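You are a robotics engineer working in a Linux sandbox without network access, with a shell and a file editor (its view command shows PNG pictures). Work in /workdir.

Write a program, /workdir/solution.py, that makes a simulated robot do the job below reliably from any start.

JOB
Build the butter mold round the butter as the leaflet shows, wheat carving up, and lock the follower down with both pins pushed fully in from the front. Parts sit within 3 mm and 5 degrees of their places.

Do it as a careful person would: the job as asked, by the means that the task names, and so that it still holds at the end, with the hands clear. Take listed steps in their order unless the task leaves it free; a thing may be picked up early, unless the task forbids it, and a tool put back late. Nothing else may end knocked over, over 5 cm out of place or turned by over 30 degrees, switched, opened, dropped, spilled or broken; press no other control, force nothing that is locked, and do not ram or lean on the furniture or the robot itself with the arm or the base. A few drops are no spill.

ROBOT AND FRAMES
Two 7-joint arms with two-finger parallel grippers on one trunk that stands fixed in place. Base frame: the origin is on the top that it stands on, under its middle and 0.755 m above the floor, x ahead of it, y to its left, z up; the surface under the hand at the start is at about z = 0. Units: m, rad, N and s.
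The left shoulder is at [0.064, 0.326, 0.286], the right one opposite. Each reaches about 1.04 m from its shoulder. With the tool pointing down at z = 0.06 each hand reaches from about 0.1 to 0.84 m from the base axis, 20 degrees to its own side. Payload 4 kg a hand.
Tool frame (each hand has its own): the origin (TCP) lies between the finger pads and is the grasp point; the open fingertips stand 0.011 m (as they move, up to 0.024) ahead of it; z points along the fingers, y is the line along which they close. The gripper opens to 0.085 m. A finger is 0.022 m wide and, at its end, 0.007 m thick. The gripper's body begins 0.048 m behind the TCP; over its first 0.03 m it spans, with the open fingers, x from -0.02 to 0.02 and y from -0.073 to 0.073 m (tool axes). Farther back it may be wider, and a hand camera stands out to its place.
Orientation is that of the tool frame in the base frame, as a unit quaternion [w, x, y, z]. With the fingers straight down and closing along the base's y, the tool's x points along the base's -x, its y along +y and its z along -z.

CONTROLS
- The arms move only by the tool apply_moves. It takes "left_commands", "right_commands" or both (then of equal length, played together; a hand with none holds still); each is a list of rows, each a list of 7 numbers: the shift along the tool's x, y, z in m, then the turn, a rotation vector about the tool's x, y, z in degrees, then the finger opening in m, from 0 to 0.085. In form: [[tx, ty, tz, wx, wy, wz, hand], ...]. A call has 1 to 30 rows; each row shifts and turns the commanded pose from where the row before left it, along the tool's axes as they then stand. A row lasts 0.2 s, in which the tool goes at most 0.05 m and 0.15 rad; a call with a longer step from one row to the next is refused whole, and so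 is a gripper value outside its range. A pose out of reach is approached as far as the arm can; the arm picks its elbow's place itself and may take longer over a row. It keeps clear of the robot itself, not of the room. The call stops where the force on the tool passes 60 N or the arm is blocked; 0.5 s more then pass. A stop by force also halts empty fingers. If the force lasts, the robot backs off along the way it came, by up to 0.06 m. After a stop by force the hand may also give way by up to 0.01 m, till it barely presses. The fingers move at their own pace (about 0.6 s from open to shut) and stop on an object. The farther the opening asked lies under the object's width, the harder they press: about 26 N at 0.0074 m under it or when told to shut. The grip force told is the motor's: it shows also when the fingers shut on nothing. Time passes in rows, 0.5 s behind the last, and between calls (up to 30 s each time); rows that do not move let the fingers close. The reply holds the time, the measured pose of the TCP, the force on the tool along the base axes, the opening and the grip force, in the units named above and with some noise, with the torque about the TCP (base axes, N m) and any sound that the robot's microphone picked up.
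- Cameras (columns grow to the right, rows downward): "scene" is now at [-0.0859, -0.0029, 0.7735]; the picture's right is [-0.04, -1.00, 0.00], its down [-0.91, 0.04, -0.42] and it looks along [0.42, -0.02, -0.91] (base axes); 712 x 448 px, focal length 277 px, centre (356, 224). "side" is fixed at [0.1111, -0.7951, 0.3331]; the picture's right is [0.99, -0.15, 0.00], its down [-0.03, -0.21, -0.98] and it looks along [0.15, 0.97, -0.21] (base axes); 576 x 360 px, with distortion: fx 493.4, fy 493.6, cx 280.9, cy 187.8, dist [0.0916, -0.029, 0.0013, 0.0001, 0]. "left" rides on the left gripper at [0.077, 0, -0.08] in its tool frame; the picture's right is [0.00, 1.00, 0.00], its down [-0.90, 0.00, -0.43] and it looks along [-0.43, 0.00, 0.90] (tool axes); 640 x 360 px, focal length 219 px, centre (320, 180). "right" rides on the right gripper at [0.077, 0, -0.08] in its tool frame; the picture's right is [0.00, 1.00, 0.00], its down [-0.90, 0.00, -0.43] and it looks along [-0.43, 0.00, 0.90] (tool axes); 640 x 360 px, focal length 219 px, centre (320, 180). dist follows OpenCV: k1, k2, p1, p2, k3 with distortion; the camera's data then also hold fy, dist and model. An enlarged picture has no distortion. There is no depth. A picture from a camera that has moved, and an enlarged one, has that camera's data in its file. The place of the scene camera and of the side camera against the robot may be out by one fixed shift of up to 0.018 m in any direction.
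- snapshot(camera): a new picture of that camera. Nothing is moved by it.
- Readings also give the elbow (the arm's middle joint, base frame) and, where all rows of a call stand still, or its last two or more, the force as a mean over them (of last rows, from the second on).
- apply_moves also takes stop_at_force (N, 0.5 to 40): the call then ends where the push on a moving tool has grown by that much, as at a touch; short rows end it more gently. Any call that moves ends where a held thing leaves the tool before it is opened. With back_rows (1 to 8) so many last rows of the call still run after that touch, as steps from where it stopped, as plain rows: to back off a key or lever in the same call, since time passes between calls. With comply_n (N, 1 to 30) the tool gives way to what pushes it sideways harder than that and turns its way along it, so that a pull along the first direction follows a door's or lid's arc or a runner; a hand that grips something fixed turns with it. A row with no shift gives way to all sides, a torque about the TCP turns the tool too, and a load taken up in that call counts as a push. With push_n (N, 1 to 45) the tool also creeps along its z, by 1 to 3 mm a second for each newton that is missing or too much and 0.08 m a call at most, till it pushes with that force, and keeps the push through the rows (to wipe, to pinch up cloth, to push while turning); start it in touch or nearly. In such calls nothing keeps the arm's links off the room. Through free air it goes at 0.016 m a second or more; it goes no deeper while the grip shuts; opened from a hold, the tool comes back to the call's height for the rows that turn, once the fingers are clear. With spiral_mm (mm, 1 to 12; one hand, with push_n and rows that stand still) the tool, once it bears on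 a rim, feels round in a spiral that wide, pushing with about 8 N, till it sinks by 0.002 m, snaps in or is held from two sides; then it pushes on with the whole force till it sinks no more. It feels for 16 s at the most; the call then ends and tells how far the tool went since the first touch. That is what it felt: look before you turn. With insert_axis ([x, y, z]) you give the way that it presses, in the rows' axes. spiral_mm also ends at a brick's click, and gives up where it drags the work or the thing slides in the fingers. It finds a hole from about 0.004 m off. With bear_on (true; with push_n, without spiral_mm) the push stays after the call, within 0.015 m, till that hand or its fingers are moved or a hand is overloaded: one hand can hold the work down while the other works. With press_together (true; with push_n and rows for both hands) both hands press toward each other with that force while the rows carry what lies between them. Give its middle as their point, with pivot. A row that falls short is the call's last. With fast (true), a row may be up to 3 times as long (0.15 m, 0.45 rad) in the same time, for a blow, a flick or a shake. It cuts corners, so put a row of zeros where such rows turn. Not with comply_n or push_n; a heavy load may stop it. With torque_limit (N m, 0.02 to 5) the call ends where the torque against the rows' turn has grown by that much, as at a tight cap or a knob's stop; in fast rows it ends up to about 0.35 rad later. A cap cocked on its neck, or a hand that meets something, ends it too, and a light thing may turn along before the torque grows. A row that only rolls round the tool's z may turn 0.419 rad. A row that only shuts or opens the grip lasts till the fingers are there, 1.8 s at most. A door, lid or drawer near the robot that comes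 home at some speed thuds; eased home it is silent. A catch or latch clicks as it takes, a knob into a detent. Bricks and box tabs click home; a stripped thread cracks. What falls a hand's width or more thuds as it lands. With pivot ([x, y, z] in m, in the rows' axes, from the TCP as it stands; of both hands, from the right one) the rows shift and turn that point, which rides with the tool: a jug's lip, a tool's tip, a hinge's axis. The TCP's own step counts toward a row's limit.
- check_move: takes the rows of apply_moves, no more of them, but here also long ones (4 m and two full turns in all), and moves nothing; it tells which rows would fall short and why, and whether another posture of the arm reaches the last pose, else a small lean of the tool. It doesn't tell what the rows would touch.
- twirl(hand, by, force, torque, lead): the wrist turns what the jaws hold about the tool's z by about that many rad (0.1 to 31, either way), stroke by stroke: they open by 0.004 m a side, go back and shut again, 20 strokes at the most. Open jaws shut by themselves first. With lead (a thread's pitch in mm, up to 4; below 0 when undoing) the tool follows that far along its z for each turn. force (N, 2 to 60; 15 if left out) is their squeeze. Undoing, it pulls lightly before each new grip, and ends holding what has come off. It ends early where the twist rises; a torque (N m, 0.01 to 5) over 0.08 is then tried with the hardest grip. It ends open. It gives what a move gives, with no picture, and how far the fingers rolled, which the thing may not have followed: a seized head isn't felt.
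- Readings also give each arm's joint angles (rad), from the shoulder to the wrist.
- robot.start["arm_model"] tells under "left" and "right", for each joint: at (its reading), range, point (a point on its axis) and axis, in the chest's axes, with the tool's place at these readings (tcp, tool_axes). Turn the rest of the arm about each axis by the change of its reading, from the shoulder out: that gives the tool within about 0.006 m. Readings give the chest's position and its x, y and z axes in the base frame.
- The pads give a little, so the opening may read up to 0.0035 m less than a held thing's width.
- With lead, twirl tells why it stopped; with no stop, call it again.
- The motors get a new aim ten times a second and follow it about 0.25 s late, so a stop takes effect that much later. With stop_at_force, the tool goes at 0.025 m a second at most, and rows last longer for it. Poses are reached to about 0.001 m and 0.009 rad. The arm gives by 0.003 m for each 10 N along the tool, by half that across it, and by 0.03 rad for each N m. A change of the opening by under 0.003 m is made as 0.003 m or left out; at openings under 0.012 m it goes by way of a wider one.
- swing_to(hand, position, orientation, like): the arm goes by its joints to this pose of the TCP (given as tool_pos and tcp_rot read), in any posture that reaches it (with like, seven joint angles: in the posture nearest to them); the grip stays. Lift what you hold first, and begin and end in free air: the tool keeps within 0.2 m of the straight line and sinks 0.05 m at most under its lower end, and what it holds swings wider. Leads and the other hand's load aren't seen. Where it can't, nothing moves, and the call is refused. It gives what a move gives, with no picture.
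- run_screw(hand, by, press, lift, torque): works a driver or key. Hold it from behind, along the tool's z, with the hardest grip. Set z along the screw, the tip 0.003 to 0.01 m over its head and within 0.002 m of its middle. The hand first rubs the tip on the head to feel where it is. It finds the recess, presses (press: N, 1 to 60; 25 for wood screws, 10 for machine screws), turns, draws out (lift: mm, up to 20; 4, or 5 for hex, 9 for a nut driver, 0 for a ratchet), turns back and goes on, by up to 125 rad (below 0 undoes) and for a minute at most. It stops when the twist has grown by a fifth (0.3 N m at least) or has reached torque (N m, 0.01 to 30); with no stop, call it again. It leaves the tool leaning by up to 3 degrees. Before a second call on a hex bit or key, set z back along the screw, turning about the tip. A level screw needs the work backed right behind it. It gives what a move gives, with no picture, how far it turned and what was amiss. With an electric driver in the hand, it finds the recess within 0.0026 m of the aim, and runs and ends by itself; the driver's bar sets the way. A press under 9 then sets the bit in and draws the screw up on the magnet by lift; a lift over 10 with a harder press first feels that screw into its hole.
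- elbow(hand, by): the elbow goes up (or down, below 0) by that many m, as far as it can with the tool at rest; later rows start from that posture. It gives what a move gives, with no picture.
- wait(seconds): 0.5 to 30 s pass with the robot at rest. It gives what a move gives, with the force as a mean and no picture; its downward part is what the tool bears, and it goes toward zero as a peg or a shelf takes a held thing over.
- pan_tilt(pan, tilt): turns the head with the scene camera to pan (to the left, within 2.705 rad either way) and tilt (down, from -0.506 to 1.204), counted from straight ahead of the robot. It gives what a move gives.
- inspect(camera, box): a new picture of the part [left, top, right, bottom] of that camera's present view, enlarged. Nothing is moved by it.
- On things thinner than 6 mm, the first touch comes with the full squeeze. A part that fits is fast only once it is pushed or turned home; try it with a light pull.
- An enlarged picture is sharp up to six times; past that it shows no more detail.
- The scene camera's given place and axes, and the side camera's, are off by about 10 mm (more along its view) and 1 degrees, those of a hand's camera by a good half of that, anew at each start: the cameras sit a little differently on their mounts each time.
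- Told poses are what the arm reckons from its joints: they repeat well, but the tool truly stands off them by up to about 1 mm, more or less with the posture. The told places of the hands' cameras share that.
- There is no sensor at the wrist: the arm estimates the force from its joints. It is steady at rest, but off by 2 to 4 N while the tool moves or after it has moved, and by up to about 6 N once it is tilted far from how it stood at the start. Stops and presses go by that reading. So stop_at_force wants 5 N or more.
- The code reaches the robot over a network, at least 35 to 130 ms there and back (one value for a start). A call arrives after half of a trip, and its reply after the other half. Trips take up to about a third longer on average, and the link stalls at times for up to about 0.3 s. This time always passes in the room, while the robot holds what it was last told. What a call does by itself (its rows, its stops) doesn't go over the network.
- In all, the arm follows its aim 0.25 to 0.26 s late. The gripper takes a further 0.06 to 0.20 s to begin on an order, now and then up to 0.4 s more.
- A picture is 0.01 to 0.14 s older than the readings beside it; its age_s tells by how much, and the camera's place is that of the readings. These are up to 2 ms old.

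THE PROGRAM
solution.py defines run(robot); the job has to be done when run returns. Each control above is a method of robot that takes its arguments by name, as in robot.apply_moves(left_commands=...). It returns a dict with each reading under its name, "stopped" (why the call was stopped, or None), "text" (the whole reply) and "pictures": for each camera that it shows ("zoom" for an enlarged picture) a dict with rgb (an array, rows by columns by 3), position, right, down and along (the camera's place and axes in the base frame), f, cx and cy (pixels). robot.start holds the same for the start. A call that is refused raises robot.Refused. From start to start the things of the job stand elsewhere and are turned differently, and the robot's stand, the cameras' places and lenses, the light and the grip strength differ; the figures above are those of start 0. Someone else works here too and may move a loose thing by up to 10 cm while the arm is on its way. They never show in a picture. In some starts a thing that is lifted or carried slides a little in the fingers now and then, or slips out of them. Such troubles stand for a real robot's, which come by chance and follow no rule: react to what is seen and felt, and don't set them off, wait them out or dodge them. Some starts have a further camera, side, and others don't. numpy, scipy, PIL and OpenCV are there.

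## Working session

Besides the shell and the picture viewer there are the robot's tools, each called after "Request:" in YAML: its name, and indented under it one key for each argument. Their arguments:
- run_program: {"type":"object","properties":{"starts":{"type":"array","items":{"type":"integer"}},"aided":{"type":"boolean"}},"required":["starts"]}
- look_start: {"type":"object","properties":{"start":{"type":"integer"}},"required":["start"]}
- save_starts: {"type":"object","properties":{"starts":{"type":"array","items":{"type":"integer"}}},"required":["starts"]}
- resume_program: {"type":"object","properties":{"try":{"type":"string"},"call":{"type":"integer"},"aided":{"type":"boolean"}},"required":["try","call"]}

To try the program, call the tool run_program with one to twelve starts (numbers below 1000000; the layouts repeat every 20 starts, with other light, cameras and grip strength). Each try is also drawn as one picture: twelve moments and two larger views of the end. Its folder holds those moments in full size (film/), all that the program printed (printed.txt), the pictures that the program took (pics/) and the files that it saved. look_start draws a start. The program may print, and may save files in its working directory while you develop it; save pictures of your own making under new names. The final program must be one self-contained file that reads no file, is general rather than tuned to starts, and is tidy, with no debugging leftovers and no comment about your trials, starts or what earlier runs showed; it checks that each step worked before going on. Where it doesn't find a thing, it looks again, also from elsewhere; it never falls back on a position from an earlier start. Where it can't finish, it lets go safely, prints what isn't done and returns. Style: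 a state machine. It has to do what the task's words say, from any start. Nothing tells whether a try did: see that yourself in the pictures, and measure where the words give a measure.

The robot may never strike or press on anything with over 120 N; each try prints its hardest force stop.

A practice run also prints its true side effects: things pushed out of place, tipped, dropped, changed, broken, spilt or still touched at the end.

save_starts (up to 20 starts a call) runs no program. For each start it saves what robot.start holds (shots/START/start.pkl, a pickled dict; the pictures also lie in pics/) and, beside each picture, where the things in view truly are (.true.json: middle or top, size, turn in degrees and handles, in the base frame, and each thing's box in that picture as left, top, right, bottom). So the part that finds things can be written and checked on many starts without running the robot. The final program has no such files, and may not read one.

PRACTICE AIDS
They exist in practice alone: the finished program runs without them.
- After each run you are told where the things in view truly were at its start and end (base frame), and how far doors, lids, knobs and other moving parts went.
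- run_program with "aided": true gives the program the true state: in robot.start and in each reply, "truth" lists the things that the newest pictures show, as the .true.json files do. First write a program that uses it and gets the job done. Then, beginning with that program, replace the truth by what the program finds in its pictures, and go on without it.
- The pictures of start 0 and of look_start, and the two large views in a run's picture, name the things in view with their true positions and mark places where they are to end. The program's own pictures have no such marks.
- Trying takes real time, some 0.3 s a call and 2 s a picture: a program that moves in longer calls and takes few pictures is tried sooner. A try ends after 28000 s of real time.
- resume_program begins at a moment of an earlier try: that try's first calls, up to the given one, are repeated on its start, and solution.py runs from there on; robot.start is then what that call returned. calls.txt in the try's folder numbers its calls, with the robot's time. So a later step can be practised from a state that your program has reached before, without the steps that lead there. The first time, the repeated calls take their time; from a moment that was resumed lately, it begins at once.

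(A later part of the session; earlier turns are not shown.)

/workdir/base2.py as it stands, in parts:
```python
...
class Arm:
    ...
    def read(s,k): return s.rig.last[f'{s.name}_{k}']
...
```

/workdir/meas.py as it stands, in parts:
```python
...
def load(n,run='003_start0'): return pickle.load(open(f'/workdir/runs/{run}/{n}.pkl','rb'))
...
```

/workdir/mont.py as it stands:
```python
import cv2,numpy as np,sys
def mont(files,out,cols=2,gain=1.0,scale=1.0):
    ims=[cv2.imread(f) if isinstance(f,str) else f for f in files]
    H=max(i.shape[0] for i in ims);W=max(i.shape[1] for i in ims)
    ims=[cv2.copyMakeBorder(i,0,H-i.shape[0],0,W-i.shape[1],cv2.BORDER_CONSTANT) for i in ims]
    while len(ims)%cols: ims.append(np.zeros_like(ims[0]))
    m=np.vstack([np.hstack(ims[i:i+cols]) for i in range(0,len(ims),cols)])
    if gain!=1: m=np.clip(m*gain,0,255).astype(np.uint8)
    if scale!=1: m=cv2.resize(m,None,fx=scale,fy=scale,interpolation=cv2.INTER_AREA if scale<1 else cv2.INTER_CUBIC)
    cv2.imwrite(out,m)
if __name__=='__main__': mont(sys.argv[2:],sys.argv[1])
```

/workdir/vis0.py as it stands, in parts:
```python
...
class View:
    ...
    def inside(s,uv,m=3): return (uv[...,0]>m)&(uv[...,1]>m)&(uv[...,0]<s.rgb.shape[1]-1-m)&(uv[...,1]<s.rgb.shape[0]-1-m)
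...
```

View /workdir/v/b.png

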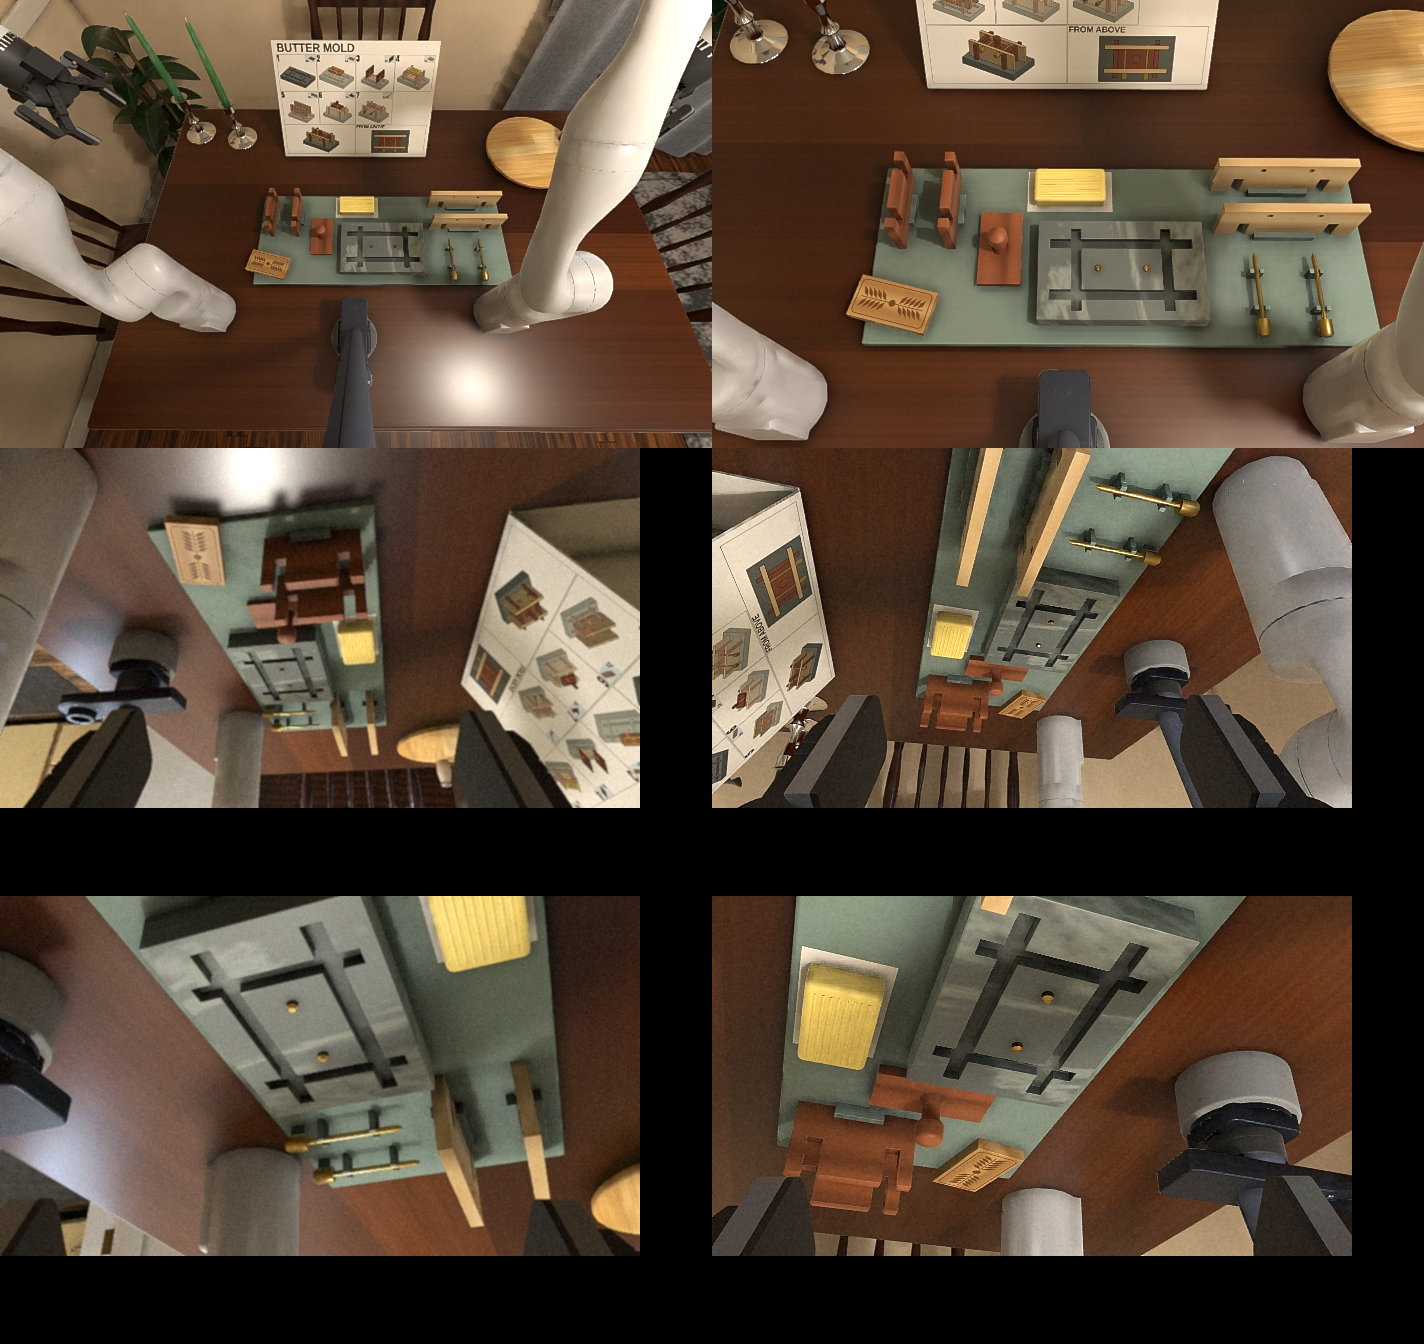

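```bash
mkdir -p /workdir/src; cd /workdir; cat > src/a_geom.py <<'EOF'
import itertools
from dataclasses import dataclass

import cv2
import numpy as np
from scipy.spatial.transform import Rotation

MM = 0.001


# ---------------------------------------------------------------- poses (4 x 4 matrices)

def unit(v):
    v = np.asarray(v, float)
    return v / np.maximum(np.linalg.norm(v, axis=-1, keepdims=True), 1e-12)


def frame(position=(0, 0, 0), rotation=np.eye(3)):
    pose = np.eye(4)
    pose[:3, :3], pose[:3, 3] = rotation, position
    return pose


def shift(x=0.0, y=0.0, z=0.0):
    return frame((x, y, z))


def turn(axis, degrees):
    return frame(rotation=Rotation.from_euler(axis, degrees, degrees=True).as_matrix())


def twist(v):
    """The pose for a shift v[:3] and a rotation vector v[3:]."""
    return frame(v[:3], Rotation.from_rotvec(v[3:]).as_matrix())


def untwist(pose):
    return np.r_[pose[:3, 3], Rotation.from_matrix(pose[:3, :3]).as_rotvec()]


def inv(pose):
    return frame(-pose[:3, :3].T @ pose[:3, 3], pose[:3, :3].T)


def apply(pose, points):
    return np.asarray(points) @ pose[:3, :3].T + pose[:3, 3]


def at_height(pose, z):
    return shift(z=z - pose[2, 3]) @ pose


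def apart(a, b):
    """Distance (m) and angle (degrees) between two poses."""
    step = untwist(inv(a) @ b)
    return np.linalg.norm(step[:3]), np.degrees(np.linalg.norm(step[3:]))


def spread(x, y, z, about_x, about_y, about_z):
    """An uncertainty of a pose, given in mm and degrees."""
    return np.r_[np.array([x, y, z]) * MM, np.radians([about_x, about_y, about_z])]


DOWN = turn('y', 180)
HALF_TURN = turn('z', 180)


# ---------------------------------------------------------------- shapes (given in mm)

def box_grid(boxes):
    """Boxes (x0, x1, y0, y1, z0, z1) in mm as an array of ranges in m."""
    return np.sort(np.array(boxes, float).reshape(-1, 3, 2), axis=-1) * MM


def mirrored(box, axis):
    other = list(box)
    other[2 * axis:2 * axis + 2] = -box[2 * axis + 1], -box[2 * axis]
    return [box, tuple(other)]


def carve(solid, cuts=()):
    """Cut boxes out of a box. Gives what is left as boxes, and its outer edges."""
    boxes = box_grid([solid, *cuts])
    grid = [np.unique(boxes[:, axis]) for axis in range(3)]
    middles = np.stack(np.meshgrid(*[(g[1:] + g[:-1]) / 2 for g in grid], indexing='ij'), -1)
    within = [((middles > box[:, 0]) & (middles < box[:, 1])).all(-1) for box in boxes]
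    full = within[0] & (np.sum(within, axis=0) == 1)
    cells = [[grid[axis][i:i + 2] for axis, i in enumerate(cell)] for cell in np.argwhere(full)]
    edges = []
    for a in range(3):
        b, c = (a + 1) % 3, (a + 2) % 3
        filled = np.pad(full, 1).transpose(a, b, c)[1:-1].astype(int)
        around = filled[:, 1:, 1:] + filled[:, :-1, 1:] + filled[:, 1:, :-1] + filled[:, :-1, :-1]
        for j, k in itertools.product(range(len(grid[b])), range(len(grid[c]))):
            for ends in np.flatnonzero(np.diff(np.r_[0, around[:, j, k] == 1, 0])).reshape(-1, 2):
                edge = np.zeros((2, 3))
                edge[:, a], edge[:, b], edge[:, c] = grid[a][ends], grid[b][j], grid[c][k]
                edges.append(edge)
    return np.array(cells), np.array(edges)


def ring(middle, axis, radius, sides=16):
    """A circle as straight edges."""
    u = unit(np.cross(axis, [0.3, 0.5, 0.8]))
    v = np.cross(unit(axis), u)
    angles = np.linspace(0, 2 * np.pi, sides + 1)[:, None]
    corners = middle + radius / np.cos(np.pi / sides) * (np.cos(angles) * u + np.sin(angles) * v)
    return np.stack([corners[:-1], corners[1:]], 1)


def cloud(boxes, step=0.006):
    """Points on the edges and faces of boxes."""
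    points = []
    for box in boxes:
        lines = [np.linspace(low, high, 2 + int((high - low) / step)) for low, high in box]
        grid = np.stack(np.meshgrid(*lines, indexing='ij'), -1).reshape(-1, 3)
        points.append(grid[(np.isclose(grid, box[:, 0]) | np.isclose(grid, box[:, 1])).any(1)])
    return np.vstack(points)


def hidden(points, eye, boxes):
    """Which points have one of the boxes between them and the eye."""
    rays = eye - points
    length = np.linalg.norm(rays, axis=1, keepdims=True)
    rays = np.where(np.abs(rays) < 1e-9, 1e-9, rays) / length
    crossings = (boxes[None] - points[:, None, :, None]) / rays[:, None, :, None]
    enters, leaves = crossings.min(-1).max(-1), crossings.max(-1).min(-1)
    return ((leaves > np.maximum(enters, 0.6 * MM) + 1e-5) & (enters < length)).any(1)


def clearance(points, solids):
    """The least distance from points to solids, each a pose and boxes; below 0 if inside."""
    least = np.inf
    for pose, boxes in solids:
        local = apply(inv(pose), points)
        near = ((local > boxes[..., 0].min(0) - 0.02) & (local < boxes[..., 1].max(0) + 0.02)).all(1)
        out = np.abs(local[near, None] - boxes.mean(-1)) - np.diff(boxes)[..., 0] / 2
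        distance = np.linalg.norm(np.maximum(out, 0), axis=-1) + np.minimum(out.max(-1), 0)
        least = min(least, distance.min(initial=0.02))
    return least


class Shape:
    """A thing as boxes that hide what is behind them, and the edges that a camera sees of it."""

    def __init__(self, boxes, edges=(), curved=lambda eye: []):
        self.boxes, self.edges, self.curved = boxes, np.reshape(edges, (-1, 2, 3)), curved
        self.bounds = np.stack([boxes[..., 0].min(0), boxes[..., 1].max(0)], -1)
        inner = boxes.mean(-1, keepdims=True) + 0.7 * (boxes - boxes.mean(-1, keepdims=True))
        self.core = cloud(inner, 0.008)

    def outline(self, eye, step=2.5 * MM):
        """Points on the edges in sight from the eye, and the edges' directions there."""
        edges = np.vstack([self.edges, np.reshape(self.curved(eye), (-1, 2, 3))])
        runs = edges[:, 1] - edges[:, 0]
        counts = np.maximum(1, (np.linalg.norm(runs, axis=1) / step).astype(int))
        which = np.repeat(np.arange(len(edges)), counts)
        shares = np.concatenate([np.arange(1, n + 1) / (n + 1) for n in counts])
        points = edges[which, 0] + shares[:, None] * runs[which]
        seen = ~hidden(points, eye, self.boxes)
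        return points[seen], unit(runs[which])[seen]


def flanks(eye, a, b, radius_a, radius_b):
    """The two lines that bound a cylinder or cone from a to b, seen from the eye."""
    side = unit(np.cross(b - a, a - eye))
    return [(a + s * radius_a * side, b + s * radius_b * side) for s in (1, -1)]


def slab_shape():
    grooves = mirrored((27.4, 40.8, -90.9, 90.9, -8, 0), 0) + mirrored((-54.9, 54.9, 50.5, 63.8, -8, 0), 1)
    boxes, edges = carve((-66, 66, -105, 105, -26, 0), grooves)
    return Shape(boxes, edges[(edges[..., 2] == 0).all(1)])


def butter_shape():
    radius = 4 * MM
    (core,), edges = carve((-43.5, 43.5, -21, 21, 4, 18))

    def curved(eye):
        lines = [(a, line) for a, b in edges for line in flanks(eye, a, b, radius, radius)]
        return [line for a, line in lines if ((line[0] - a) * (a - core.mean(-1)) > -1e-12).all()]

    return Shape(box_grid([(-46, 46, -23.5, 23.5, 1.5, 20.5)]), curved=curved)


def follower_shape():
    plate, edges = carve((-50.5, 50.5, -27.5, 27.5, 0, 10))
    knob = np.array([0, 0, 42]) * MM
    return Shape(np.vstack([plate, box_grid([(-7, 7, -7, 7, 10, 49)])]), edges,
                 lambda eye: ring(knob, knob - eye, 12 * MM))


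def pin_shape():
    end, neck, taper, tip = np.outer([-54, -34, 49, 54], [MM, 0, 0])

    def curved(eye):
        return (flanks(eye, end, neck, 8 * MM, 8 * MM) + flanks(eye, neck, taper, 3 * MM, 3 * MM)
                + flanks(eye, taper, tip, 3 * MM, 1 * MM))

    return Shape(box_grid([(-54, -34, -5.6, 5.6, -5.6, 5.6), (-34, 52, -2, 2, -2, 2)]),
                 [*ring(end, tip, 8 * MM), *ring(neck, tip, 8 * MM)], curved)


SLAB_SHAPE = slab_shape()
BLOCK_SHAPE = Shape(*carve((-50, 50, -27, 27, 0, 12)))
SHORT_SHAPE = Shape(*carve((-54, 54, -6, 6, 0, 68), mirrored((27.4, 40.6, -6, 6, 34, 68), 0)))
LONG_SHAPE = Shape(*carve((-90, 90, -6, 6, 0, 68), mirrored((50.5, 63.9, -6, 6, 0, 34.5), 0)))
BUTTER_SHAPE, FOLLOWER_SHAPE, PIN_SHAPE = butter_shape(), follower_shape(), pin_shape()
EOF
cat > src/b_vision.py <<'EOF'


# ---------------------------------------------------------------- pictures

class View:
    """A picture with its camera's pose; `mount` corrects the told pose, in the camera's axes."""

    def __init__(self, picture, mount=np.eye(4), covers=()):
        axes = np.stack([picture['right'], picture['down'], picture['along']], 1)
        self.pose = frame(picture['position'], Rotation.from_matrix(axes).as_matrix()) @ mount
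        self.f, self.centre = picture['f'], np.array([picture['cx'], picture['cy']]) - 0.5
        self.image = cv2.GaussianBlur(picture['rgb'].astype(np.float32) / 255, (0, 0), 0.7)
        self.covers = list(covers)

    @property
    def eye(self):
        return self.pose[:3, 3]

    def pixels(self, local):
        return self.centre + self.f * local[..., :2] / np.maximum(local[..., 2:], 1e-4)

    def project(self, points):
        return self.pixels((points - self.eye) @ self.pose[:3, :3])

    def sample(self, pixels, image=None):
        flat = np.clip(pixels, -9999, 9999).astype(np.float32).reshape(len(pixels), -1, 2)
        values = cv2.remap(self.image if image is None else image, flat[..., 0], flat[..., 1],
                           cv2.INTER_LINEAR, borderMode=cv2.BORDER_REPLICATE)
        return values.reshape(*pixels.shape[:-1], -1)

    def in_frame(self, pixels):
        return ((pixels > 3) & (pixels < np.array(self.image.shape[1::-1]) - 4)).all(-1)

    def shows(self, points, solids=()):
        """Which points lie in the picture with nothing known in front of them."""
        shown = self.in_frame(self.project(points))
        for pose, boxes in [*self.covers, *solids]:
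            if shown.any():
                shown[shown] = ~hidden(apply(inv(pose), points[shown]), apply(inv(pose), self.eye), boxes)
        return shown

    def outline(self, shape, pose, solids=()):
        """The shape's edge points that the picture should show, and their normals in it."""
        points, ways = shape.outline(apply(inv(pose), self.eye))
        shown = self.shows(apply(pose, points), solids)
        points, ways = points[shown], ways[shown]
        along = unit(self.project(apply(pose, points + 1e-4 * ways)) - self.project(apply(pose, points)))
        return points, along[:, ::-1] * [1, -1]

    def pixels_per_m(self, pose):
        return self.f / np.linalg.norm(pose[:3, 3] - self.eye)

    def nearest_edges(self, pixels, normals, reach):
        """Look for an edge along each normal: how far off it lies, and how clear it is (0 to 1)."""
        offsets = np.arange(-np.ceil(reach) - 2, np.ceil(reach) + 3)
        across = offsets[:, None, None] * normals[:, None, None]
        along = np.arange(-2, 3)[:, None] * (normals[:, ::-1] * [1, -1])[:, None, None]
        profile = self.sample(pixels[:, None, None] + across + along).mean(2)
        slope = np.linalg.norm(profile[:, 2:] - profile[:, :-2], axis=-1) / 2
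        contrast = (slope / (0.1 + profile[:, 1:-1].mean(-1)))[:, 1:-1]
        before, peak, after = slope[:, :-2], slope[:, 1:-1], slope[:, 2:]
        places = offsets[2:-2] + 0.5 * (before - after) / np.minimum(before - 2 * peak + after, -1e-9)
        merit = ((peak > before) & (peak >= after) & (contrast > 0.012)) * np.sqrt(contrast)
        merit *= np.exp(-0.5 * np.minimum((places / (0.6 * reach)) ** 2, 50))
        best = np.arange(len(pixels)), merit.argmax(1)
        return np.clip(places[best], -reach - 1, reach + 1), (merit[best] > 0) * np.minimum(contrast[best] / 0.05, 1)


def fit(shape, pose, views, doubt, reach, solids=(), mount_doubt=np.zeros(6)):
    """Move a shape onto the edges in the pictures, from up to `reach` (m) away.

    `doubt` and `mount_doubt` say how far the shape, and the views' common camera on its mount,
    may be off. Gives the shape's pose and corrects the views.
    """
    scale = np.r_[doubt, mount_doubt]
    free = np.flatnonzero(scale)
    cameras, state = [view.pose for view in views], np.zeros(12)

    def placed(values):
        return pose @ twist(values[:6] * scale[:6]), twist(values[6:] * scale[6:])

    for width in np.geomspace(reach, 0.8 * MM, 6):
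        current, matches = placed(state)[0], []
        for view, camera in zip(views, cameras):
            points, normals = view.outline(shape, current, solids)
            if len(points) > 4:
                span = np.clip(width * view.pixels_per_m(current), 2.5, 40)
                pixels = view.project(apply(current, points))
                offsets, clear = view.nearest_edges(pixels, normals, span)
                matches.append((view, inv(camera), points, normals, pixels + offsets[:, None] * normals, clear, span))
        if not matches:
            break
        clear = np.concatenate([match[5] for match in matches])
        spans = np.concatenate([np.full(len(match[2]), match[6]) for match in matches])

        def misses(values):
            thing, mount = placed(values)
            return np.concatenate([
                ((found - view.pixels(apply(inv(mount) @ camera @ thing, points))) * normals).sum(1)
                for view, camera, points, normals, found, _, _ in matches])

        miss = misses(state)
        slopes = np.stack([(miss - misses(state + 1e-3 * np.eye(12)[k])) / 1e-3 for k in free], 1)
        for softness in (0.6, 0.4, 0.25, 0.2, 0.2):
            weights = clear / (1 + (miss / (softness * spans)) ** 2) ** 2 / (0.5 * spans) ** 2
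            step = np.linalg.solve(slopes.T @ (slopes * weights[:, None]) + np.eye(len(free)),
                                   slopes.T @ (weights * miss) - state[free])
            state[free] += step
            miss = miss - slopes @ step
        for view, camera in zip(views, cameras):
            view.pose = camera @ placed(state)[1]
    return placed(state)[0]


def support(shape, pose, views, solids=()):
    """The share of the shape's expected edges that the pictures bear out."""
    marks = []
    for view in views:
        points, normals = view.outline(shape, pose, solids)
        if len(points):
            span = max(1.5, 0.9 * MM * view.pixels_per_m(pose))
            offsets, clear = view.nearest_edges(view.project(apply(pose, points)), normals, span)
            marks += list(clear * np.exp(-0.5 * (offsets / span) ** 2))
    return np.sum(marks) / max(len(marks), 30)
EOF
cat > t0.py <<'EOF'
import pickle,glob,json,sys,time
for f in ('a_geom','b_vision'): exec(compile(open(f'/workdir/src/{f}.py').read(),f,'exec'))
from mont import mont
np.set_printoptions(precision=2,suppress=True,linewidth=200)
K6=np.array([1e3,1e3,1e3,57.296,57.296,57.296])
def tip(w): return 0.024-0.0575+np.sqrt(0.0575**2-(w/2-0.0057)**2)
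def hand_boxes(w):
    t=tip(w)*1000; h=w*500
    half=[(-11,11,h,h+8,t-12,t),(-11,11,h,h+12,t-40,t-8),(-14,14,h,h+22,t-58,t-36),(-8,8,h,h+33,t-62,t-42),(-8,8,h,(h+33+69)/2+2,t-80,t-58),(-8,8,10,69,-95,t-75),(-20,20,0,h+14,-85,t-45)]
    return box_grid([b for x in half for b in mirrored(x,1)])
CAM=frame((0.077,0,-0.08),np.array([[0,1,0],[-0.9026,0,-0.4305],[-0.4305,0,0.9026]]).T)
def hview(pic,mount=np.eye(4),w=0.085):
    v=View(pic); T=v.pose@inv(CAM); return View(pic,mount,[(T,hand_boxes(w))])
def draw(view,items,k=1,gain=1.3,solids=()):
    im=cv2.resize(np.clip(view.image[...,::-1]*255*gain,0,255).astype(np.uint8),None,fx=k,fy=k,interpolation=cv2.INTER_CUBIC)
    for shape,T in items:
        P,_=view.outline(shape,T,solids)
        for u in view.project(apply(T,P)): cv2.circle(im,tuple(np.round((u+0.5)*k-0.5).astype(int).tolist()),1 if k>1 else 0,(0,255,0),-1)
    return im
SH={'wheat':BLOCK_SHAPE,'short':SHORT_SHAPE,'long':LONG_SHAPE,'worked':BUTTER_SHAPE,'follower':FOLLOWER_SHAPE,'pin':PIN_SHAPE,'slab':SLAB_SHAPE}
def key(t): return next((k for k in SH if k in t['name']),None)
def tpose(t):
    T=shift(*t['centre']); k=key(t)
    if k=='pin': return T@turn('z',t['yaw']+90)
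    if k=='slab': return at_height(T,0.038)@turn('z',t['yaw']+90)
    if 5<t['tilt']<20: T=T@turn('y',-t['tilt'])
    return T@turn('z',t['yaw'])@shift(z=-t['size'][2]/2)
EOF
cat > t1.py <<'EOF'
from t0 import *
for s in (10,12):
    out,th=pickle.load(open(f'runs/012_start{s}/data.pkl','rb'))
    S=tpose([t for t in th if key(t)=='slab'][0])
    for arm in ('left','right'):
        t0=time.time()
        vs=[hview(out[f'cal_{arm}_{i}'][0]) for i in range(6)]; told=vs[0].pose
        T=fit(SLAB_SHAPE,S@shift(0.003,-0.002),vs,spread(10,10,0,0,0,3),0.012,mount_doubt=spread(6,6,12,1,1,1))
        M=inv(told)@vs[0].pose
        print(s,arm,untwist(inv(S)@T)*K6,untwist(M)*K6,round(time.time()-t0,1),np.array([support(SLAB_SHAPE,T,[v]) for v in vs]))
        vs.append(hview(out[f'obs_{arm}'][0],M)); vs.append(hview(out[f'park_{arm}'][0],M))
        for v in vs: print('    ',untwist(inv(T)@fit(SLAB_SHAPE,T,[v],spread(10,10,10,3,3,3),0.003))*K6)
EOF
python3 t1.py
```

```text
10 left [ 1.64  0.22  0.    0.    0.   -0.04] [ 2.28  2.03 -7.22  0.48  0.87 -0.26] 0.8 [0.95 0.92 0.87 0.91 0.92 0.94]
     [ 0.05 -0.09  0.24  0.18 -0.08  0.07]
     [-0.13 -0.    0.04 -0.01 -0.07 -0.05]
     [ 0.28  0.08  0.06 -0.2  -0.25  0.05]
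     [-0.16 -0.07  0.26  0.17 -0.43 -0.04]
     [-0.01  0.04 -0.42 -0.12  0.05  0.08]
     [ 0.    0.03 -0.26 -0.02  0.02  0.06]
     [-0.32 -0.5  -0.47 -0.05  0.23 -0.09]
     [ 0.65  0.85  1.   -0.21 -0.1   0.23]
10 right [ 0.02  0.35  0.    0.    0.   -0.01] [-0.84  4.47 -9.82  0.21  0.15 -0.05] 0.9 [0.97 0.96 0.92 0.96 0.99 0.99]
     [-0.16 -0.13  0.04  0.03  0.1   0.04]
     [0.03 0.13 0.14 0.   0.   0.  ]
     [ 0.08  0.25 -0.08 -0.28  0.    0.13]
     [ 0.03  0.09 -0.07 -0.01  0.15 -0.  ]
     [ 0.   -0.3  -0.04 -0.05  0.18 -0.02]
     [ 0.   -0.08 -0.04 -0.16  0.1  -0.01]
     [-0.11  1.32 -0.59  0.1   0.01 -0.03]
     [-0.33  1.85 -0.96  0.14 -0.05 -0.07]
12 left [ 1.19 -0.75  0.    0.    0.   -0.05] [-0.61 -1.51  8.41 -0.1  -0.12 -0.13] 0.9 [0.97 0.96 0.84 0.94 0.94 0.96]
     [-0.02 -0.18 -0.02  0.06 -0.21  0.07]
     [ 0.08  0.09 -0.07  0.04  0.15 -0.03]
     [ 0.1   0.16  0.15 -0.04 -0.02  0.03]
     [ 0.01  0.1   0.07 -0.09 -0.07 -0.02]
     [-0.09 -0.17  0.   -0.   -0.07 -0.02]
     [-0.11 -0.3  -0.24  0.04 -0.02 -0.02]
     [ 0.32 -0.49 -0.34 -0.16 -0.04  0.06]
     [ 0.95 -0.7   0.11 -0.17 -0.15  0.1 ]
12 right [ 0.59  0.02  0.    0.    0.   -0.01] [-4.01  0.07  9.48 -0.17 -0.07  0.19] 0.9 [0.97 0.97 0.9  0.96 0.98 0.94]
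     [ 0.11 -0.06 -0.25  0.16  0.06  0.04]
     [-0.05 -0.09 -0.02 -0.03 -0.16  0.02]
     [ 0.12  0.34 -0.06 -0.31 -0.07  0.16]
     [-0.04 -0.01 -0.   -0.06  0.21  0.03]
     [-0.   -0.23 -0.01 -0.14  0.03  0.03]
     [-0.12  0.38 -0.26 -0.18 -0.19  0.03]
     [-0.88  0.61 -0.42  0.06 -0.01  0.03]
     [-1.06 -0.1   0.57  0.21 -0.03 -0.03]
```

```bash
cd /workdir; cat > t2.py <<'EOF'
from t0 import *
rows={}
def colour(v,shape,T,solids=()):
    P=apply(T,shape.core); P=P[v.shows(P,solids)]
    return v.sample(v.project(P))[:,0] if False else (v.sample(v.project(P)) if len(P)>10 else None)
def chroma(c): 
    l=np.log(c+0.02); return np.stack([l[...,0]-l[...,1],l[...,1]-l[...,2],l[...,1]],-1)
for s in range(20):
    d=pickle.load(open(f'shots/{s}/start.pkl','rb'))
    allth={(t['name'],tuple(t['centre'])):t for f in glob.glob(f'shots/{s}/pics/*.true.json') for t in json.load(open(f))['things']}
    th=[t for t in allth.values() if key(t)]
    for cam in ('scene','left','right'):
        v=View(d['pictures'][cam]) if cam=='scene' else hview(d['pictures'][cam])
        sl=[t for t in th if key(t)=='slab'][0]; S=tpose(sl)
        if len(v.outline(SLAB_SHAPE,S)[0])<300: continue
        best=None
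        for dx,dy in itertools.product((-.012,0,.012),repeat=2):
            w=View(d['pictures'][cam],twist([dx,dy,0,0,0,0]),v.covers)
            fit(SLAB_SHAPE,S,[w],np.zeros(6),0.012,mount_doubt=spread(8,8,12,1,1,1)); sc=support(SLAB_SHAPE,S,[w])
            if best is None or sc>best[0]: best=sc,w
        sc,v=best
        if sc<0.6: print('skip',s,cam,sc); continue
        top=apply(S,cloud(box_grid([(-60,60,-100,100,0,0)]),0.01)); ref=np.median(chroma(v.sample(v.project(top[v.shows(top)]))),0)
        rows.setdefault('slab',[]).append([*ref,sc,0,0,0])
        b=[t for t in allth.values() if 'board' in t['name']][0]
        for nm,P in (('board',apply(shift(*b['centre'][:2],0.012),cloud(box_grid([(-120,120,-310,310,0,0)]),0.02))),('table',apply(shift(*b['centre'][:2],0),cloud(box_grid([(140,200,-310,310,0,0)]),0.02)))):
            P=P[v.shows(P)]
            if len(P)>20: rows.setdefault(nm,[]).append([*(np.median(chroma(v.sample(v.project(P))),0)-ref),0,0,0,0])
        for t in th:
            k=key(t)
            if k=='slab': continue
            T=tpose(t); P=apply(T,SH[k].core)
            if v.shows(P).mean()<0.9: continue
            T=fit(SH[k],T,[v],spread(4,4,2,1,1,1),0.005); sc=support(SH[k],T,[v]); c=chroma(v.sample(v.project(apply(T,SH[k].core))))
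            rows.setdefault(k,[]).append([*(np.median(c,0)-ref),sc,*(np.percentile(c,84,0)-np.percentile(c,16,0))/2])
for k,r in rows.items():
    r=np.array(r); print(k,len(r)); 
    for q in (0,10,50,90,100): print('   ',np.percentile(r,q,0))
EOF
python3 t2.py
```

```text
slab 37
    [-0.09  0.04 -1.25  0.71  0.    0.    0.  ]
    [-0.05  0.07 -1.1   0.8   0.    0.    0.  ]
    [-0.01  0.11 -0.88  0.98  0.    0.    0.  ]
    [ 0.03  0.14 -0.51  0.99  0.    0.    0.  ]
    [ 0.06  0.16 -0.4   0.99  0.    0.    0.  ]
board 37
    [-0.05  0.01 -0.36  0.    0.    0.    0.  ]
    [-0.02  0.02 -0.28  0.    0.    0.    0.  ]
    [-0.01  0.05 -0.04  0.    0.    0.    0.  ]
    [-0.    0.08  0.18  0.    0.    0.    0.  ]
    [0.01 0.09 0.23 0.   0.   0.   0.  ]
table 37
    [ 0.19  0.14 -1.31  0.    0.    0.    0.  ]
    [ 0.39  0.2  -1.28  0.    0.    0.    0.  ]
    [ 0.42  0.24 -0.89  0.    0.    0.    0.  ]
    [ 0.44  0.27 -0.6   0.    0.    0.    0.  ]
    [0.45 0.28 0.1  0.   0.   0.   0.  ]
wheat 21
    [ 0.3   0.33 -0.38  0.4   0.01  0.02  0.06]
    [ 0.31  0.38 -0.03  0.42  0.02  0.03  0.06]
    [0.33 0.42 0.04 0.91 0.02 0.03 0.08]
    [0.34 0.43 0.3  0.94 0.14 0.07 0.56]
    [0.39 0.43 0.31 0.98 0.27 0.2  0.62]
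short 71
    [-0.    0.06 -1.16  0.44  0.02  0.03  0.1 ]
    [ 0.44  0.24 -0.62  0.67  0.03  0.04  0.13]
    [ 0.47  0.29 -0.52  0.9   0.05  0.05  0.17]
    [ 0.54  0.37 -0.32  0.95  0.23  0.12  0.27]
    [ 0.57  0.41 -0.09  0.97  0.3   0.16  0.36]
long 63
    [-0.08 -0.03 -0.32  0.53  0.01  0.01  0.06]
    [ 0.16  0.18 -0.15  0.68  0.02  0.02  0.17]
    [0.21 0.27 0.02 0.9  0.02 0.04 0.22]
    [0.22 0.29 0.48 0.95 0.09 0.08 0.29]
    [0.23 0.32 0.81 1.   0.12 0.11 0.37]
pin 44
    [-0.06  0.04 -0.56  0.14  0.01  0.01  0.02]
    [-0.04  0.09 -0.53  0.66  0.02  0.03  0.13]
    [ 0.14  0.33 -0.4   0.77  0.04  0.08  0.18]
    [0.17 0.4  0.07 0.82 0.1  0.13 0.32]
    [0.21 0.42 0.3  0.89 0.15 0.21 0.46]
worked 37
    [ 0.   -0.02 -0.36  0.38  0.    0.01  0.01]
    [0.07 0.43 0.3  0.72 0.   0.01 0.02]
    [0.15 0.53 0.59 0.88 0.01 0.02 0.03]
    [0.17 0.56 0.63 0.97 0.02 0.04 0.16]
    [0.18 0.6  0.68 0.99 0.09 0.26 0.31]
follower 35
    [-0.06  0.04 -0.52  0.41  0.02  0.03  0.14]
    [ 0.42  0.2  -0.47  0.68  0.02  0.04  0.17]
    [ 0.54  0.32 -0.39  0.91  0.03  0.05  0.2 ]
    [ 0.56  0.36 -0.22  0.96  0.17  0.11  0.28]
    [ 0.57  0.37 -0.11  0.99  0.32  0.17  0.29]
```

```bash
cd /workdir; python3 - <<'EOF'
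import re
s=open('src/b_vision.py').read()
s=s.replace('''    def __init__(self, picture, mount=np.eye(4), covers=()):''','''    def __init__(self, picture, mount=np.eye(4), covers=(), grey=(0.0, 0.1)):''')
s=s.replace('''        self.covers = list(covers)
''','''        self.covers, self.grey = list(covers), grey
''')
s=s.replace('''    def nearest_edges(''','''    def likeness(self, colours, tint):
        """How well colours match a tint (0 to 1), allowing for the camera's colour cast."""
        return np.exp(-0.5 * (((tint_of(colours) - self.grey - tint) / 0.11) ** 2).sum(-1))

    def nearest_edges(''')
s=s.replace('''class View:''','''def tint_of(colours):
    """A colour without its brightness: log of red over green, and of green over blue."""
    return -np.diff(np.log(colours + 0.02), axis=-1)


class View:''')
s+='''

def spot(view, size, height, tint, middle, extent, count):
    """The likeliest places of a level rectangle of that size, height and tint around a middle."""
    cell = 1.5 * MM
    xs, ys = (np.arange(-half - size[0] / 2, half + size[0] / 2, cell) for half in extent)
    grid = np.stack(np.meshgrid(middle[0] + xs, middle[1] + ys, [height], indexing='ij'), -1)[:, :, 0]
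    pixels = view.project(grid)
    blur = max(0.3, 0.5 * cell * view.pixels_per_m(shift(*middle[:2], height)))
    plan = view.sample(pixels, cv2.GaussianBlur(view.image, (0, 0), blur))
    shown = view.in_frame(pixels).astype(np.float32)
    tinted = (view.likeness(plan, tint) * shown).astype(np.float32)
    slopes = np.stack(np.gradient(plan, axis=(0, 1))) * (shown / (0.1 + plan.mean(-1)))[..., None]
    tensor = np.einsum('ixyc,jxyc->ijxy', slopes, slopes)
    radius = int(np.hypot(*size) / 2 / cell) + 2
    cells = np.stack(np.mgrid[-radius:radius + 1, -radius:radius + 1], -1) * cell

    def mean_over(image, mask):
        return cv2.filter2D(image, -1, (mask / mask.sum()).astype(np.float32), borderType=cv2.BORDER_CONSTANT)

    yaws, scores = np.arange(0, 180, 3), []
    for yaw in yaws:
        axes = turn('z', yaw)[:2, :2].astype(np.float32)
        beyond = np.abs(cells @ axes) - np.array(size) / 2
        steep = np.sqrt(np.abs(np.einsum('ia,ja,ijxy->axy', axes, axes, tensor)))
        score = mean_over(tinted, (beyond < 0).all(-1))
        for a in (0, 1):
            lines = cv2.dilate(np.clip((steep[a] - steep[1 - a]) / 0.08, 0, 1), np.ones((3, 3)))
            score *= 0.15 + mean_over(lines, (np.abs(beyond[..., a]) < 0.75 * cell) & (beyond[..., 1 - a] < 0))
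        scores.append(score)
    best, turns, places = np.max(scores, 0), yaws[np.argmax(scores, 0)], []
    for _ in range(count):
        i, j = np.unravel_index(best.argmax(), best.shape)
        places.append(shift(*grid[i, j, :2]) @ turn('z', turns[i, j]))
        best[max(0, i - 6):i + 7, max(0, j - 6):j + 7] = 0
    return places


def belief(shape, tint, pose, views, solids=()):
    """How sure it is (0 to 1) that a thing of that shape and tint is at that pose."""
    points, likeness = apply(pose, shape.core), []
    for view in views:
        shown = view.shows(points, solids)
        if shown.any():
            likeness += list(view.likeness(view.sample(view.project(points[shown])), tint))
    return support(shape, pose, views, solids) * min(1.0, np.sum(likeness) / max(len(likeness), 10) / 0.7)
'''
open('src/b_vision.py','w').write(s)
EOF
cat > t3.py <<'EOF'
from t0 import *
KIND={'slab':((0,0),(.132,.21),0.026,0.026),'wheat':((.33,.42),(.1,.054),0.012,0),'short':((.5,.31),(.108,.012),.068,0),'long':((.21,.27),(.18,.012),.068,0),
 'worked':((.15,.54),(.093,.048),.02,0),'follower':((.53,.33),(.101,.055),.01,0),'pin':((.15,.37),(.108,.007),.018,.018)}
def search(v,k,mid,ext,n=5):
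    tint,size,h,z=KIND[k]; res=[]
    for P in spot(v,size,0.012+h,tint,mid,ext,n):
        for flip in ((0,180) if k=='pin' else (0,)):
            T=fit(SH[k],P@turn('z',flip)@shift(z=0.012+z),[v],spread(8,8,6,2,2,4),0.006)
            res.append((belief(SH[k],tint,T,[v]),T))
    return sorted(res,key=lambda r:-r[0])
def test(name,pic,th):
    v=View(pic); t0=time.time(); line=name+' '
    res=search(v,'slab',(0.3,0),(0.17,0.3)); S=tpose([t for t in th if key(t)=='slab'][0])
    line+=f'slab {res[0][0]:.2f} err {np.linalg.norm(res[0][1][:2,3]-S[:2,3])*1000:.0f} next {max([r[0] for r in res if np.linalg.norm(r[1][:2,3]-res[0][1][:2,3])>0.004]+[0]):.2f}|'
    T=res[0][1]; top=apply(T,SLAB_SHAPE.core); v.grey=np.median(tint_of(v.sample(v.project(top))),0)
    v.pose=S@(inv(T) if (inv(S)@T)[0,0]>0 else inv(T@HALF_TURN))@v.pose
    v2=View(pic); v2.pose=v2.pose@twist(np.r_[untwist(inv(v2.pose)@shift(*(S[:3,3]-T[:3,3]))@v2.pose)[:3],0,0,0])
    fit(SLAB_SHAPE,S,[v2],np.zeros(6),0.005,mount_doubt=spread(8,8,12,1,1,1)); v.pose=v2.pose
    for k in list(KIND)[1:]:
        res=search(v,k,(0.28,0),(0.22,0.45),6); tr=[tpose(t) for t in th if key(t)==k]
        good=[max([r[0] for r in res if np.linalg.norm(r[1][:2,3]-T[:2,3])<0.008]+[0]) for T in tr]
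        bad=max([r[0] for r in res if min(np.linalg.norm(r[1][:2,3]-T[:2,3]) for T in tr)>=0.008]+[0])
        line+=f' {k[:4]} '+','.join(f'{g:.2f}' for g in good)+f'/{bad:.2f}'
    print(line,round(time.time()-t0))
if __name__=='__main__':
  for s in (10,12):
    out,th=pickle.load(open(f'runs/012_start{s}/data.pkl','rb')); test(f'z{s}',out['scene2'][0],th)
  for s in range(20):
    d=pickle.load(open(f'shots/{s}/start.pkl','rb'))
    th=list({(t['name'],tuple(t['centre'])):t for f in glob.glob(f'shots/{s}/pics/*.true.json') for t in json.load(open(f))['things']}.values())
    test(str(s),d['pictures']['scene'],th)
EOF
timeout 560 python3 t3.py
```

```text
z10 slab 0.99 err 18 next 0.80| whea 0.81/0.68 shor 0.88,0.83/0.54 long 0.87,0.91/0.61 work 0.97/0.84 foll 0.96/0.75 pin 0.00,0.57/0.60 13
z12 slab 0.98 err 24 next 0.77| whea 0.90/0.73 shor 0.92,0.87/0.36 long 0.89,0.90/0.73 work 0.97/0.87 foll 0.88/0.63 pin 0.61,0.00/0.65 13
0 slab 0.98 err 29 next 0.85| whea 0.91/0.81 shor 0.91,0.88/0.83 long 0.95,0.92/0.76 work 0.98/0.81 foll 0.90/0.77 pin 0.00,0.00/0.89 13
1 slab 0.99 err 3 next 0.85| whea 0.92/0.84 shor 0.00,0.90/0.80 long 0.93,0.90/0.80 work 0.92/0.84 foll 0.91/0.78 pin 0.79,0.00/0.79 13
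2 slab 0.85 err 9 next 0.52| whea 0.91/0.79 shor 0.91,0.90/0.80 long 0.93,0.92/0.76 work 0.86/0.69 foll 0.88/0.72 pin 0.79,0.00/0.90 14
3 slab 0.99 err 8 next 0.82| whea 0.92/0.85 shor 0.92,0.90/0.57 long 0.93,0.94/0.79 work 0.94/0.64 foll 0.91/0.77 pin 0.81,0.69/0.72 14
4 slab 0.99 err 20 next 0.81| whea 0.89/0.72 shor 0.89,0.91/0.82 long 0.95,0.95/0.75 work 0.74/0.65 foll 0.92/0.72 pin 0.69,0.83/0.72 14
5 slab 0.98 err 4 next 0.81| whea 0.94/0.86 shor 0.89,0.87/0.85 long 0.92,0.92/0.75 work 0.99/0.82 foll 0.90/0.71 pin 0.85,0.71/0.84 14
6 slab 0.99 err 31 next 0.85| whea 0.94/0.82 shor 0.56,0.90/0.51 long 0.94,0.95/0.77 work 0.98/0.90 foll 0.90/0.73 pin 0.84,0.00/0.75 14
7 slab 0.98 err 5 next 0.83| whea 0.90/0.80 shor 0.87,0.87/0.87 long 0.94,0.94/0.70 work 0.99/0.84 foll 0.89/0.80 pin 0.00,0.00/0.69 14
8 slab 0.99 err 17 next 0.86| whea 0.95/0.87 shor 0.91,0.89/0.56 long 0.96,0.93/0.77 work 0.97/0.83 foll 0.95/0.69 pin 0.89,0.64/0.75 14
9 slab 0.99 err 18 next 0.84| whea 0.91/0.76 shor 0.89,0.90/0.78 long 0.90,0.94/0.79 work 0.96/0.85 foll 0.91/0.72 pin 0.77,0.00/0.73 13
10 slab 0.98 err 18 next 0.84| whea 0.93/0.81 shor 0.87,0.86/0.82 long 0.89,0.88/0.62 work 0.98/0.85 foll 0.94/0.73 pin 0.79,0.00/0.66 13
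11 slab 0.98 err 8 next 0.83| whea 0.91/0.76 shor 0.91,0.86/0.77 long 0.88,0.90/0.71 work 0.97/0.82 foll 0.95/0.73 pin 0.89,0.74/0.82 13
12 slab 0.98 err 23 next 0.85| whea 0.87/0.88 shor 0.90,0.90/0.68 long 0.94,0.90/0.77 work 0.97/0.84 foll 0.89/0.70 pin 0.81,0.00/0.84 13
13 slab 0.94 err 34 next 0.69| whea 0.92/0.86 shor 0.72,0.72/0.71 long 0.93,0.94/0.64 work 0.85/0.55 foll 0.95/0.64 pin 0.00,0.00/0.71 13
14 slab 0.97 err 12 next 0.82| whea 0.94/0.79 shor 0.89,0.80/0.55 long 0.95,0.95/0.67 work 0.84/0.76 foll 0.94/0.77 pin 0.00,0.00/0.69 13
15 slab 0.98 err 19 next 0.83| whea 0.95/0.84 shor 0.89,0.91/0.71 long 0.95,0.93/0.80 work 0.97/0.86 foll 0.90/0.78 pin 0.79,0.00/0.83 13
16 slab 0.97 err 14 next 0.79| whea 0.95/0.75 shor 0.88,0.80/0.82 long 0.94,0.94/0.62 work 0.83/0.78 foll 0.91/0.77 pin 0.00,0.00/0.65 13
17 slab 0.98 err 20 next 0.84| whea 0.93/0.80 shor 0.92,0.83/0.59 long 0.89,0.90/0.73 work 0.91/0.71 foll 0.93/0.75 pin 0.85,0.00/0.68 15
18 slab 0.97 err 36 next 0.83| whea 0.95/0.83 shor 0.90,0.89/0.84 long 0.91,0.91/0.74 work 0.96/0.65 foll 0.88/0.72 pin 0.83,0.64/0.79 15
19 slab 0.98 err 25 next 0.86| whea 0.95/0.84 shor 0.00,0.88/0.85 long 0.92,0.93/0.78 work 0.98/0.83 foll 0.93/0.77 pin 0.80,0.65/0.85 16
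```

```bash
cd /workdir; python3 - <<'EOF'
s=open('src/b_vision.py').read()
s=s.replace('''        """The shape's edge points that the picture should show, and their normals in it."""''','''        """The shape's edge points that should show: their places, directions and normals in the picture."""''')
s=s.replace("return points, along[:, ::-1] * [1, -1]","return points, ways, along[:, ::-1] * [1, -1]")
s=s.replace("points, normals = view.outline(shape, current, solids)","points, _, normals = view.outline(shape, current, solids)")
a=s.index('def support('); b=s.index('def belief(')
s=s[:a]+'''def support(shape, pose, views, solids=()):
    """How well the pictures bear out the shape's edges (0 to 1), in each of its three directions."""
    totals, counts = np.zeros(3), np.zeros(3)
    for view in views:
        points, ways, normals = view.outline(shape, pose, solids)
        if len(points):
            span = max(1.2, 0.8 * MM * view.pixels_per_m(pose))
            offsets, clear = view.nearest_edges(view.project(apply(pose, points)), normals, span)
            totals += np.bincount(np.abs(ways).argmax(1), clear * np.exp(-0.5 * (offsets / span) ** 2), 3)
            counts += np.bincount(np.abs(ways).argmax(1), minlength=3)
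    if counts.sum() < 20:
        return 0.0
    return np.exp(np.average(np.log((totals + 0.5) / (counts + 0.5)), weights=np.sqrt(counts)))


def spot(view, plan, height, tint, middle, extent, count):
    """The likeliest places, around a middle, of a level outline of that height and tint.

    The outline is a row of rectangles (x of the middle, length, width), in mm.
    """
    cell, plan = 1.5 * MM, np.array(plan) * MM
    radius = np.hypot(np.abs(plan[:, 0]) + plan[:, 1] / 2, plan[:, 2] / 2).max()
    xs, ys = (np.arange(-half - radius, half + radius, cell) for half in extent)
    grid = np.stack(np.meshgrid(middle[0] + xs, middle[1] + ys, [height], indexing='ij'), -1)[:, :, 0]
    pixels = view.project(grid)
    blur = max(0.3, 0.4 * cell * view.pixels_per_m(shift(*middle[:2], height)))
    level = view.sample(pixels, cv2.GaussianBlur(view.image, (0, 0), blur))
    shown = view.in_frame(pixels).astype(np.float32)
    tinted = (view.likeness(level, tint) * shown).astype(np.float32)
    slopes = np.stack(np.gradient(level, axis=(0, 1))) * (shown / (0.1 + level.mean(-1)))[..., None]
    tensor = np.einsum('ixyc,jxyc->ijxy', slopes, slopes)
    reach = int(radius / cell) + 2
    cells = np.stack(np.mgrid[-reach:reach + 1, -reach:reach + 1], -1)[:, :, None] * cell

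    def mean_over(image, masks):
        means = [cv2.filter2D(image, -1, (mask / mask.sum()).astype(np.float32), borderType=cv2.BORDER_CONSTANT)
                 for mask in np.moveaxis(masks, -1, 0)]
        return np.mean(means, axis=0)

    yaws, scores = np.arange(0, 360 if plan[:, 0].any() else 180, 3), []
    for yaw in yaws:
        axes = turn('z', yaw)[:2, :2].astype(np.float32)
        beyond = np.abs(cells @ axes - plan[:, :2] * [1, 0]) - plan[:, 1:] / 2
        steep = np.sqrt(np.abs(np.einsum('ia,ja,ijxy->axy', axes, axes, tensor)))
        score = mean_over(tinted, (beyond < 0).all(-1))
        for a in (0, 1):
            lines = cv2.dilate(np.clip((steep[a] - steep[1 - a]) / 0.08, 0, 1), np.ones((3, 3)))
            score *= 0.15 + mean_over(lines, (np.abs(beyond[..., a]) < 0.75 * cell) & (beyond[..., 1 - a] < 0))
        scores.append(score)
    best, turns, places = np.max(scores, 0), yaws[np.argmax(scores, 0)], []
    least = 0.3 * best.max()
    while len(places) < count and best.max() > least:
        i, j = np.unravel_index(best.argmax(), best.shape)
        places.append(shift(*grid[i, j, :2]) @ turn('z', turns[i, j]))
        best[max(0, i - 6):i + 7, max(0, j - 6):j + 7] = 0
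    return places


'''+s[b:]
open('src/b_vision.py','w').write(s)
t=open('t0.py').read().replace("P,_=view.outline","P,_,_=view.outline"); open('t0.py','w').write(t)
t=open('t3.py').read()
t=t.replace("(.132,.21)","[(0,132,210),(0,55,101)]").replace("(.1,.054)","[(0,100,54)]").replace("(.108,.012)","[(0,108,12)]").replace("(.18,.012)","[(0,180,12)]").replace("(.093,.048)","[(0,93,48)]").replace("(.101,.055)","[(0,101,55)]").replace("(.108,.007)","[(-44,20,16),(10,88,6)]").replace("((0,180) if k=='pin' else (0,))","(0,)").replace("range(20)","range(0,20,2)")
open('t3.py','w').write(t)
EOF
timeout 560 python3 t3.py
```

```text
z10 slab 0.98 err 18 next 0.75| whea 0.78/0.55 shor 0.86,0.82/0.49 long 0.84,0.87/0.53 work 0.93/0.78 foll 0.93/0.68 pin 0.42,0.55/0.49 24
z12 slab 0.97 err 24 next 0.70| whea 0.87/0.77 shor 0.91,0.84/0.33 long 0.85,0.85/0.67 work 0.94/0.76 foll 0.86/0.50 pin 0.56,0.00/0.51 24
0 slab 0.97 err 29 next 0.81| whea 0.88/0.75 shor 0.88,0.86/0.50 long 0.92,0.91/0.69 work 0.96/0.73 foll 0.82/0.55 pin 0.53,0.74/0.83 24
2 slab 0.85 err 9 next 0.61| whea 0.88/0.68 shor 0.88,0.89/0.75 long 0.88,0.87/0.67 work 0.87/0.71 foll 0.85/0.68 pin 0.67,0.65/0.83 26
4 slab 0.99 err 20 next 0.79| whea 0.85/0.59 shor 0.87,0.90/0.77 long 0.91,0.91/0.69 work 0.73/0.70 foll 0.83/0.67 pin 0.73,0.79/0.66 25
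6 slab 0.98 err 31 next 0.80| whea 0.89/0.74 shor 0.53,0.88/0.75 long 0.91,0.92/0.72 work 0.96/0.80 foll 0.85/0.69 pin 0.79,0.56/0.77 23
8 slab 0.99 err 17 next 0.80| whea 0.92/0.80 shor 0.89,0.87/0.52 long 0.93,0.90/0.70 work 0.95/0.73 foll 0.91/0.66 pin 0.76,0.59/0.71 22
10 slab 0.98 err 18 next 0.80| whea 0.87/0.72 shor 0.84,0.84/0.78 long 0.83,0.85/0.58 work 0.95/0.76 foll 0.91/0.68 pin 0.70,0.00/0.66 23
12 slab 0.97 err 23 next 0.79| whea 0.80/0.80 shor 0.87,0.88/0.61 long 0.89,0.87/0.68 work 0.94/0.73 foll 0.84/0.65 pin 0.77,0.71/0.68 24
14 slab 0.96 err 12 next 0.79| whea 0.91/0.70 shor 0.86,0.78/0.52 long 0.91,0.91/0.63 work 0.81/0.70 foll 0.92/0.74 pin 0.48,0.00/0.71 23
16 slab 0.96 err 14 next 0.77| whea 0.91/0.65 shor 0.86,0.79/0.77 long 0.89,0.88/0.60 work 0.83/0.72 foll 0.86/0.74 pin 0.00,0.00/0.63 23
18 slab 0.97 err 36 next 0.79| whea 0.92/0.76 shor 0.86,0.88/0.79 long 0.84,0.85/0.67 work 0.94/0.70 foll 0.84/0.69 pin 0.74,0.63/0.67 24
```

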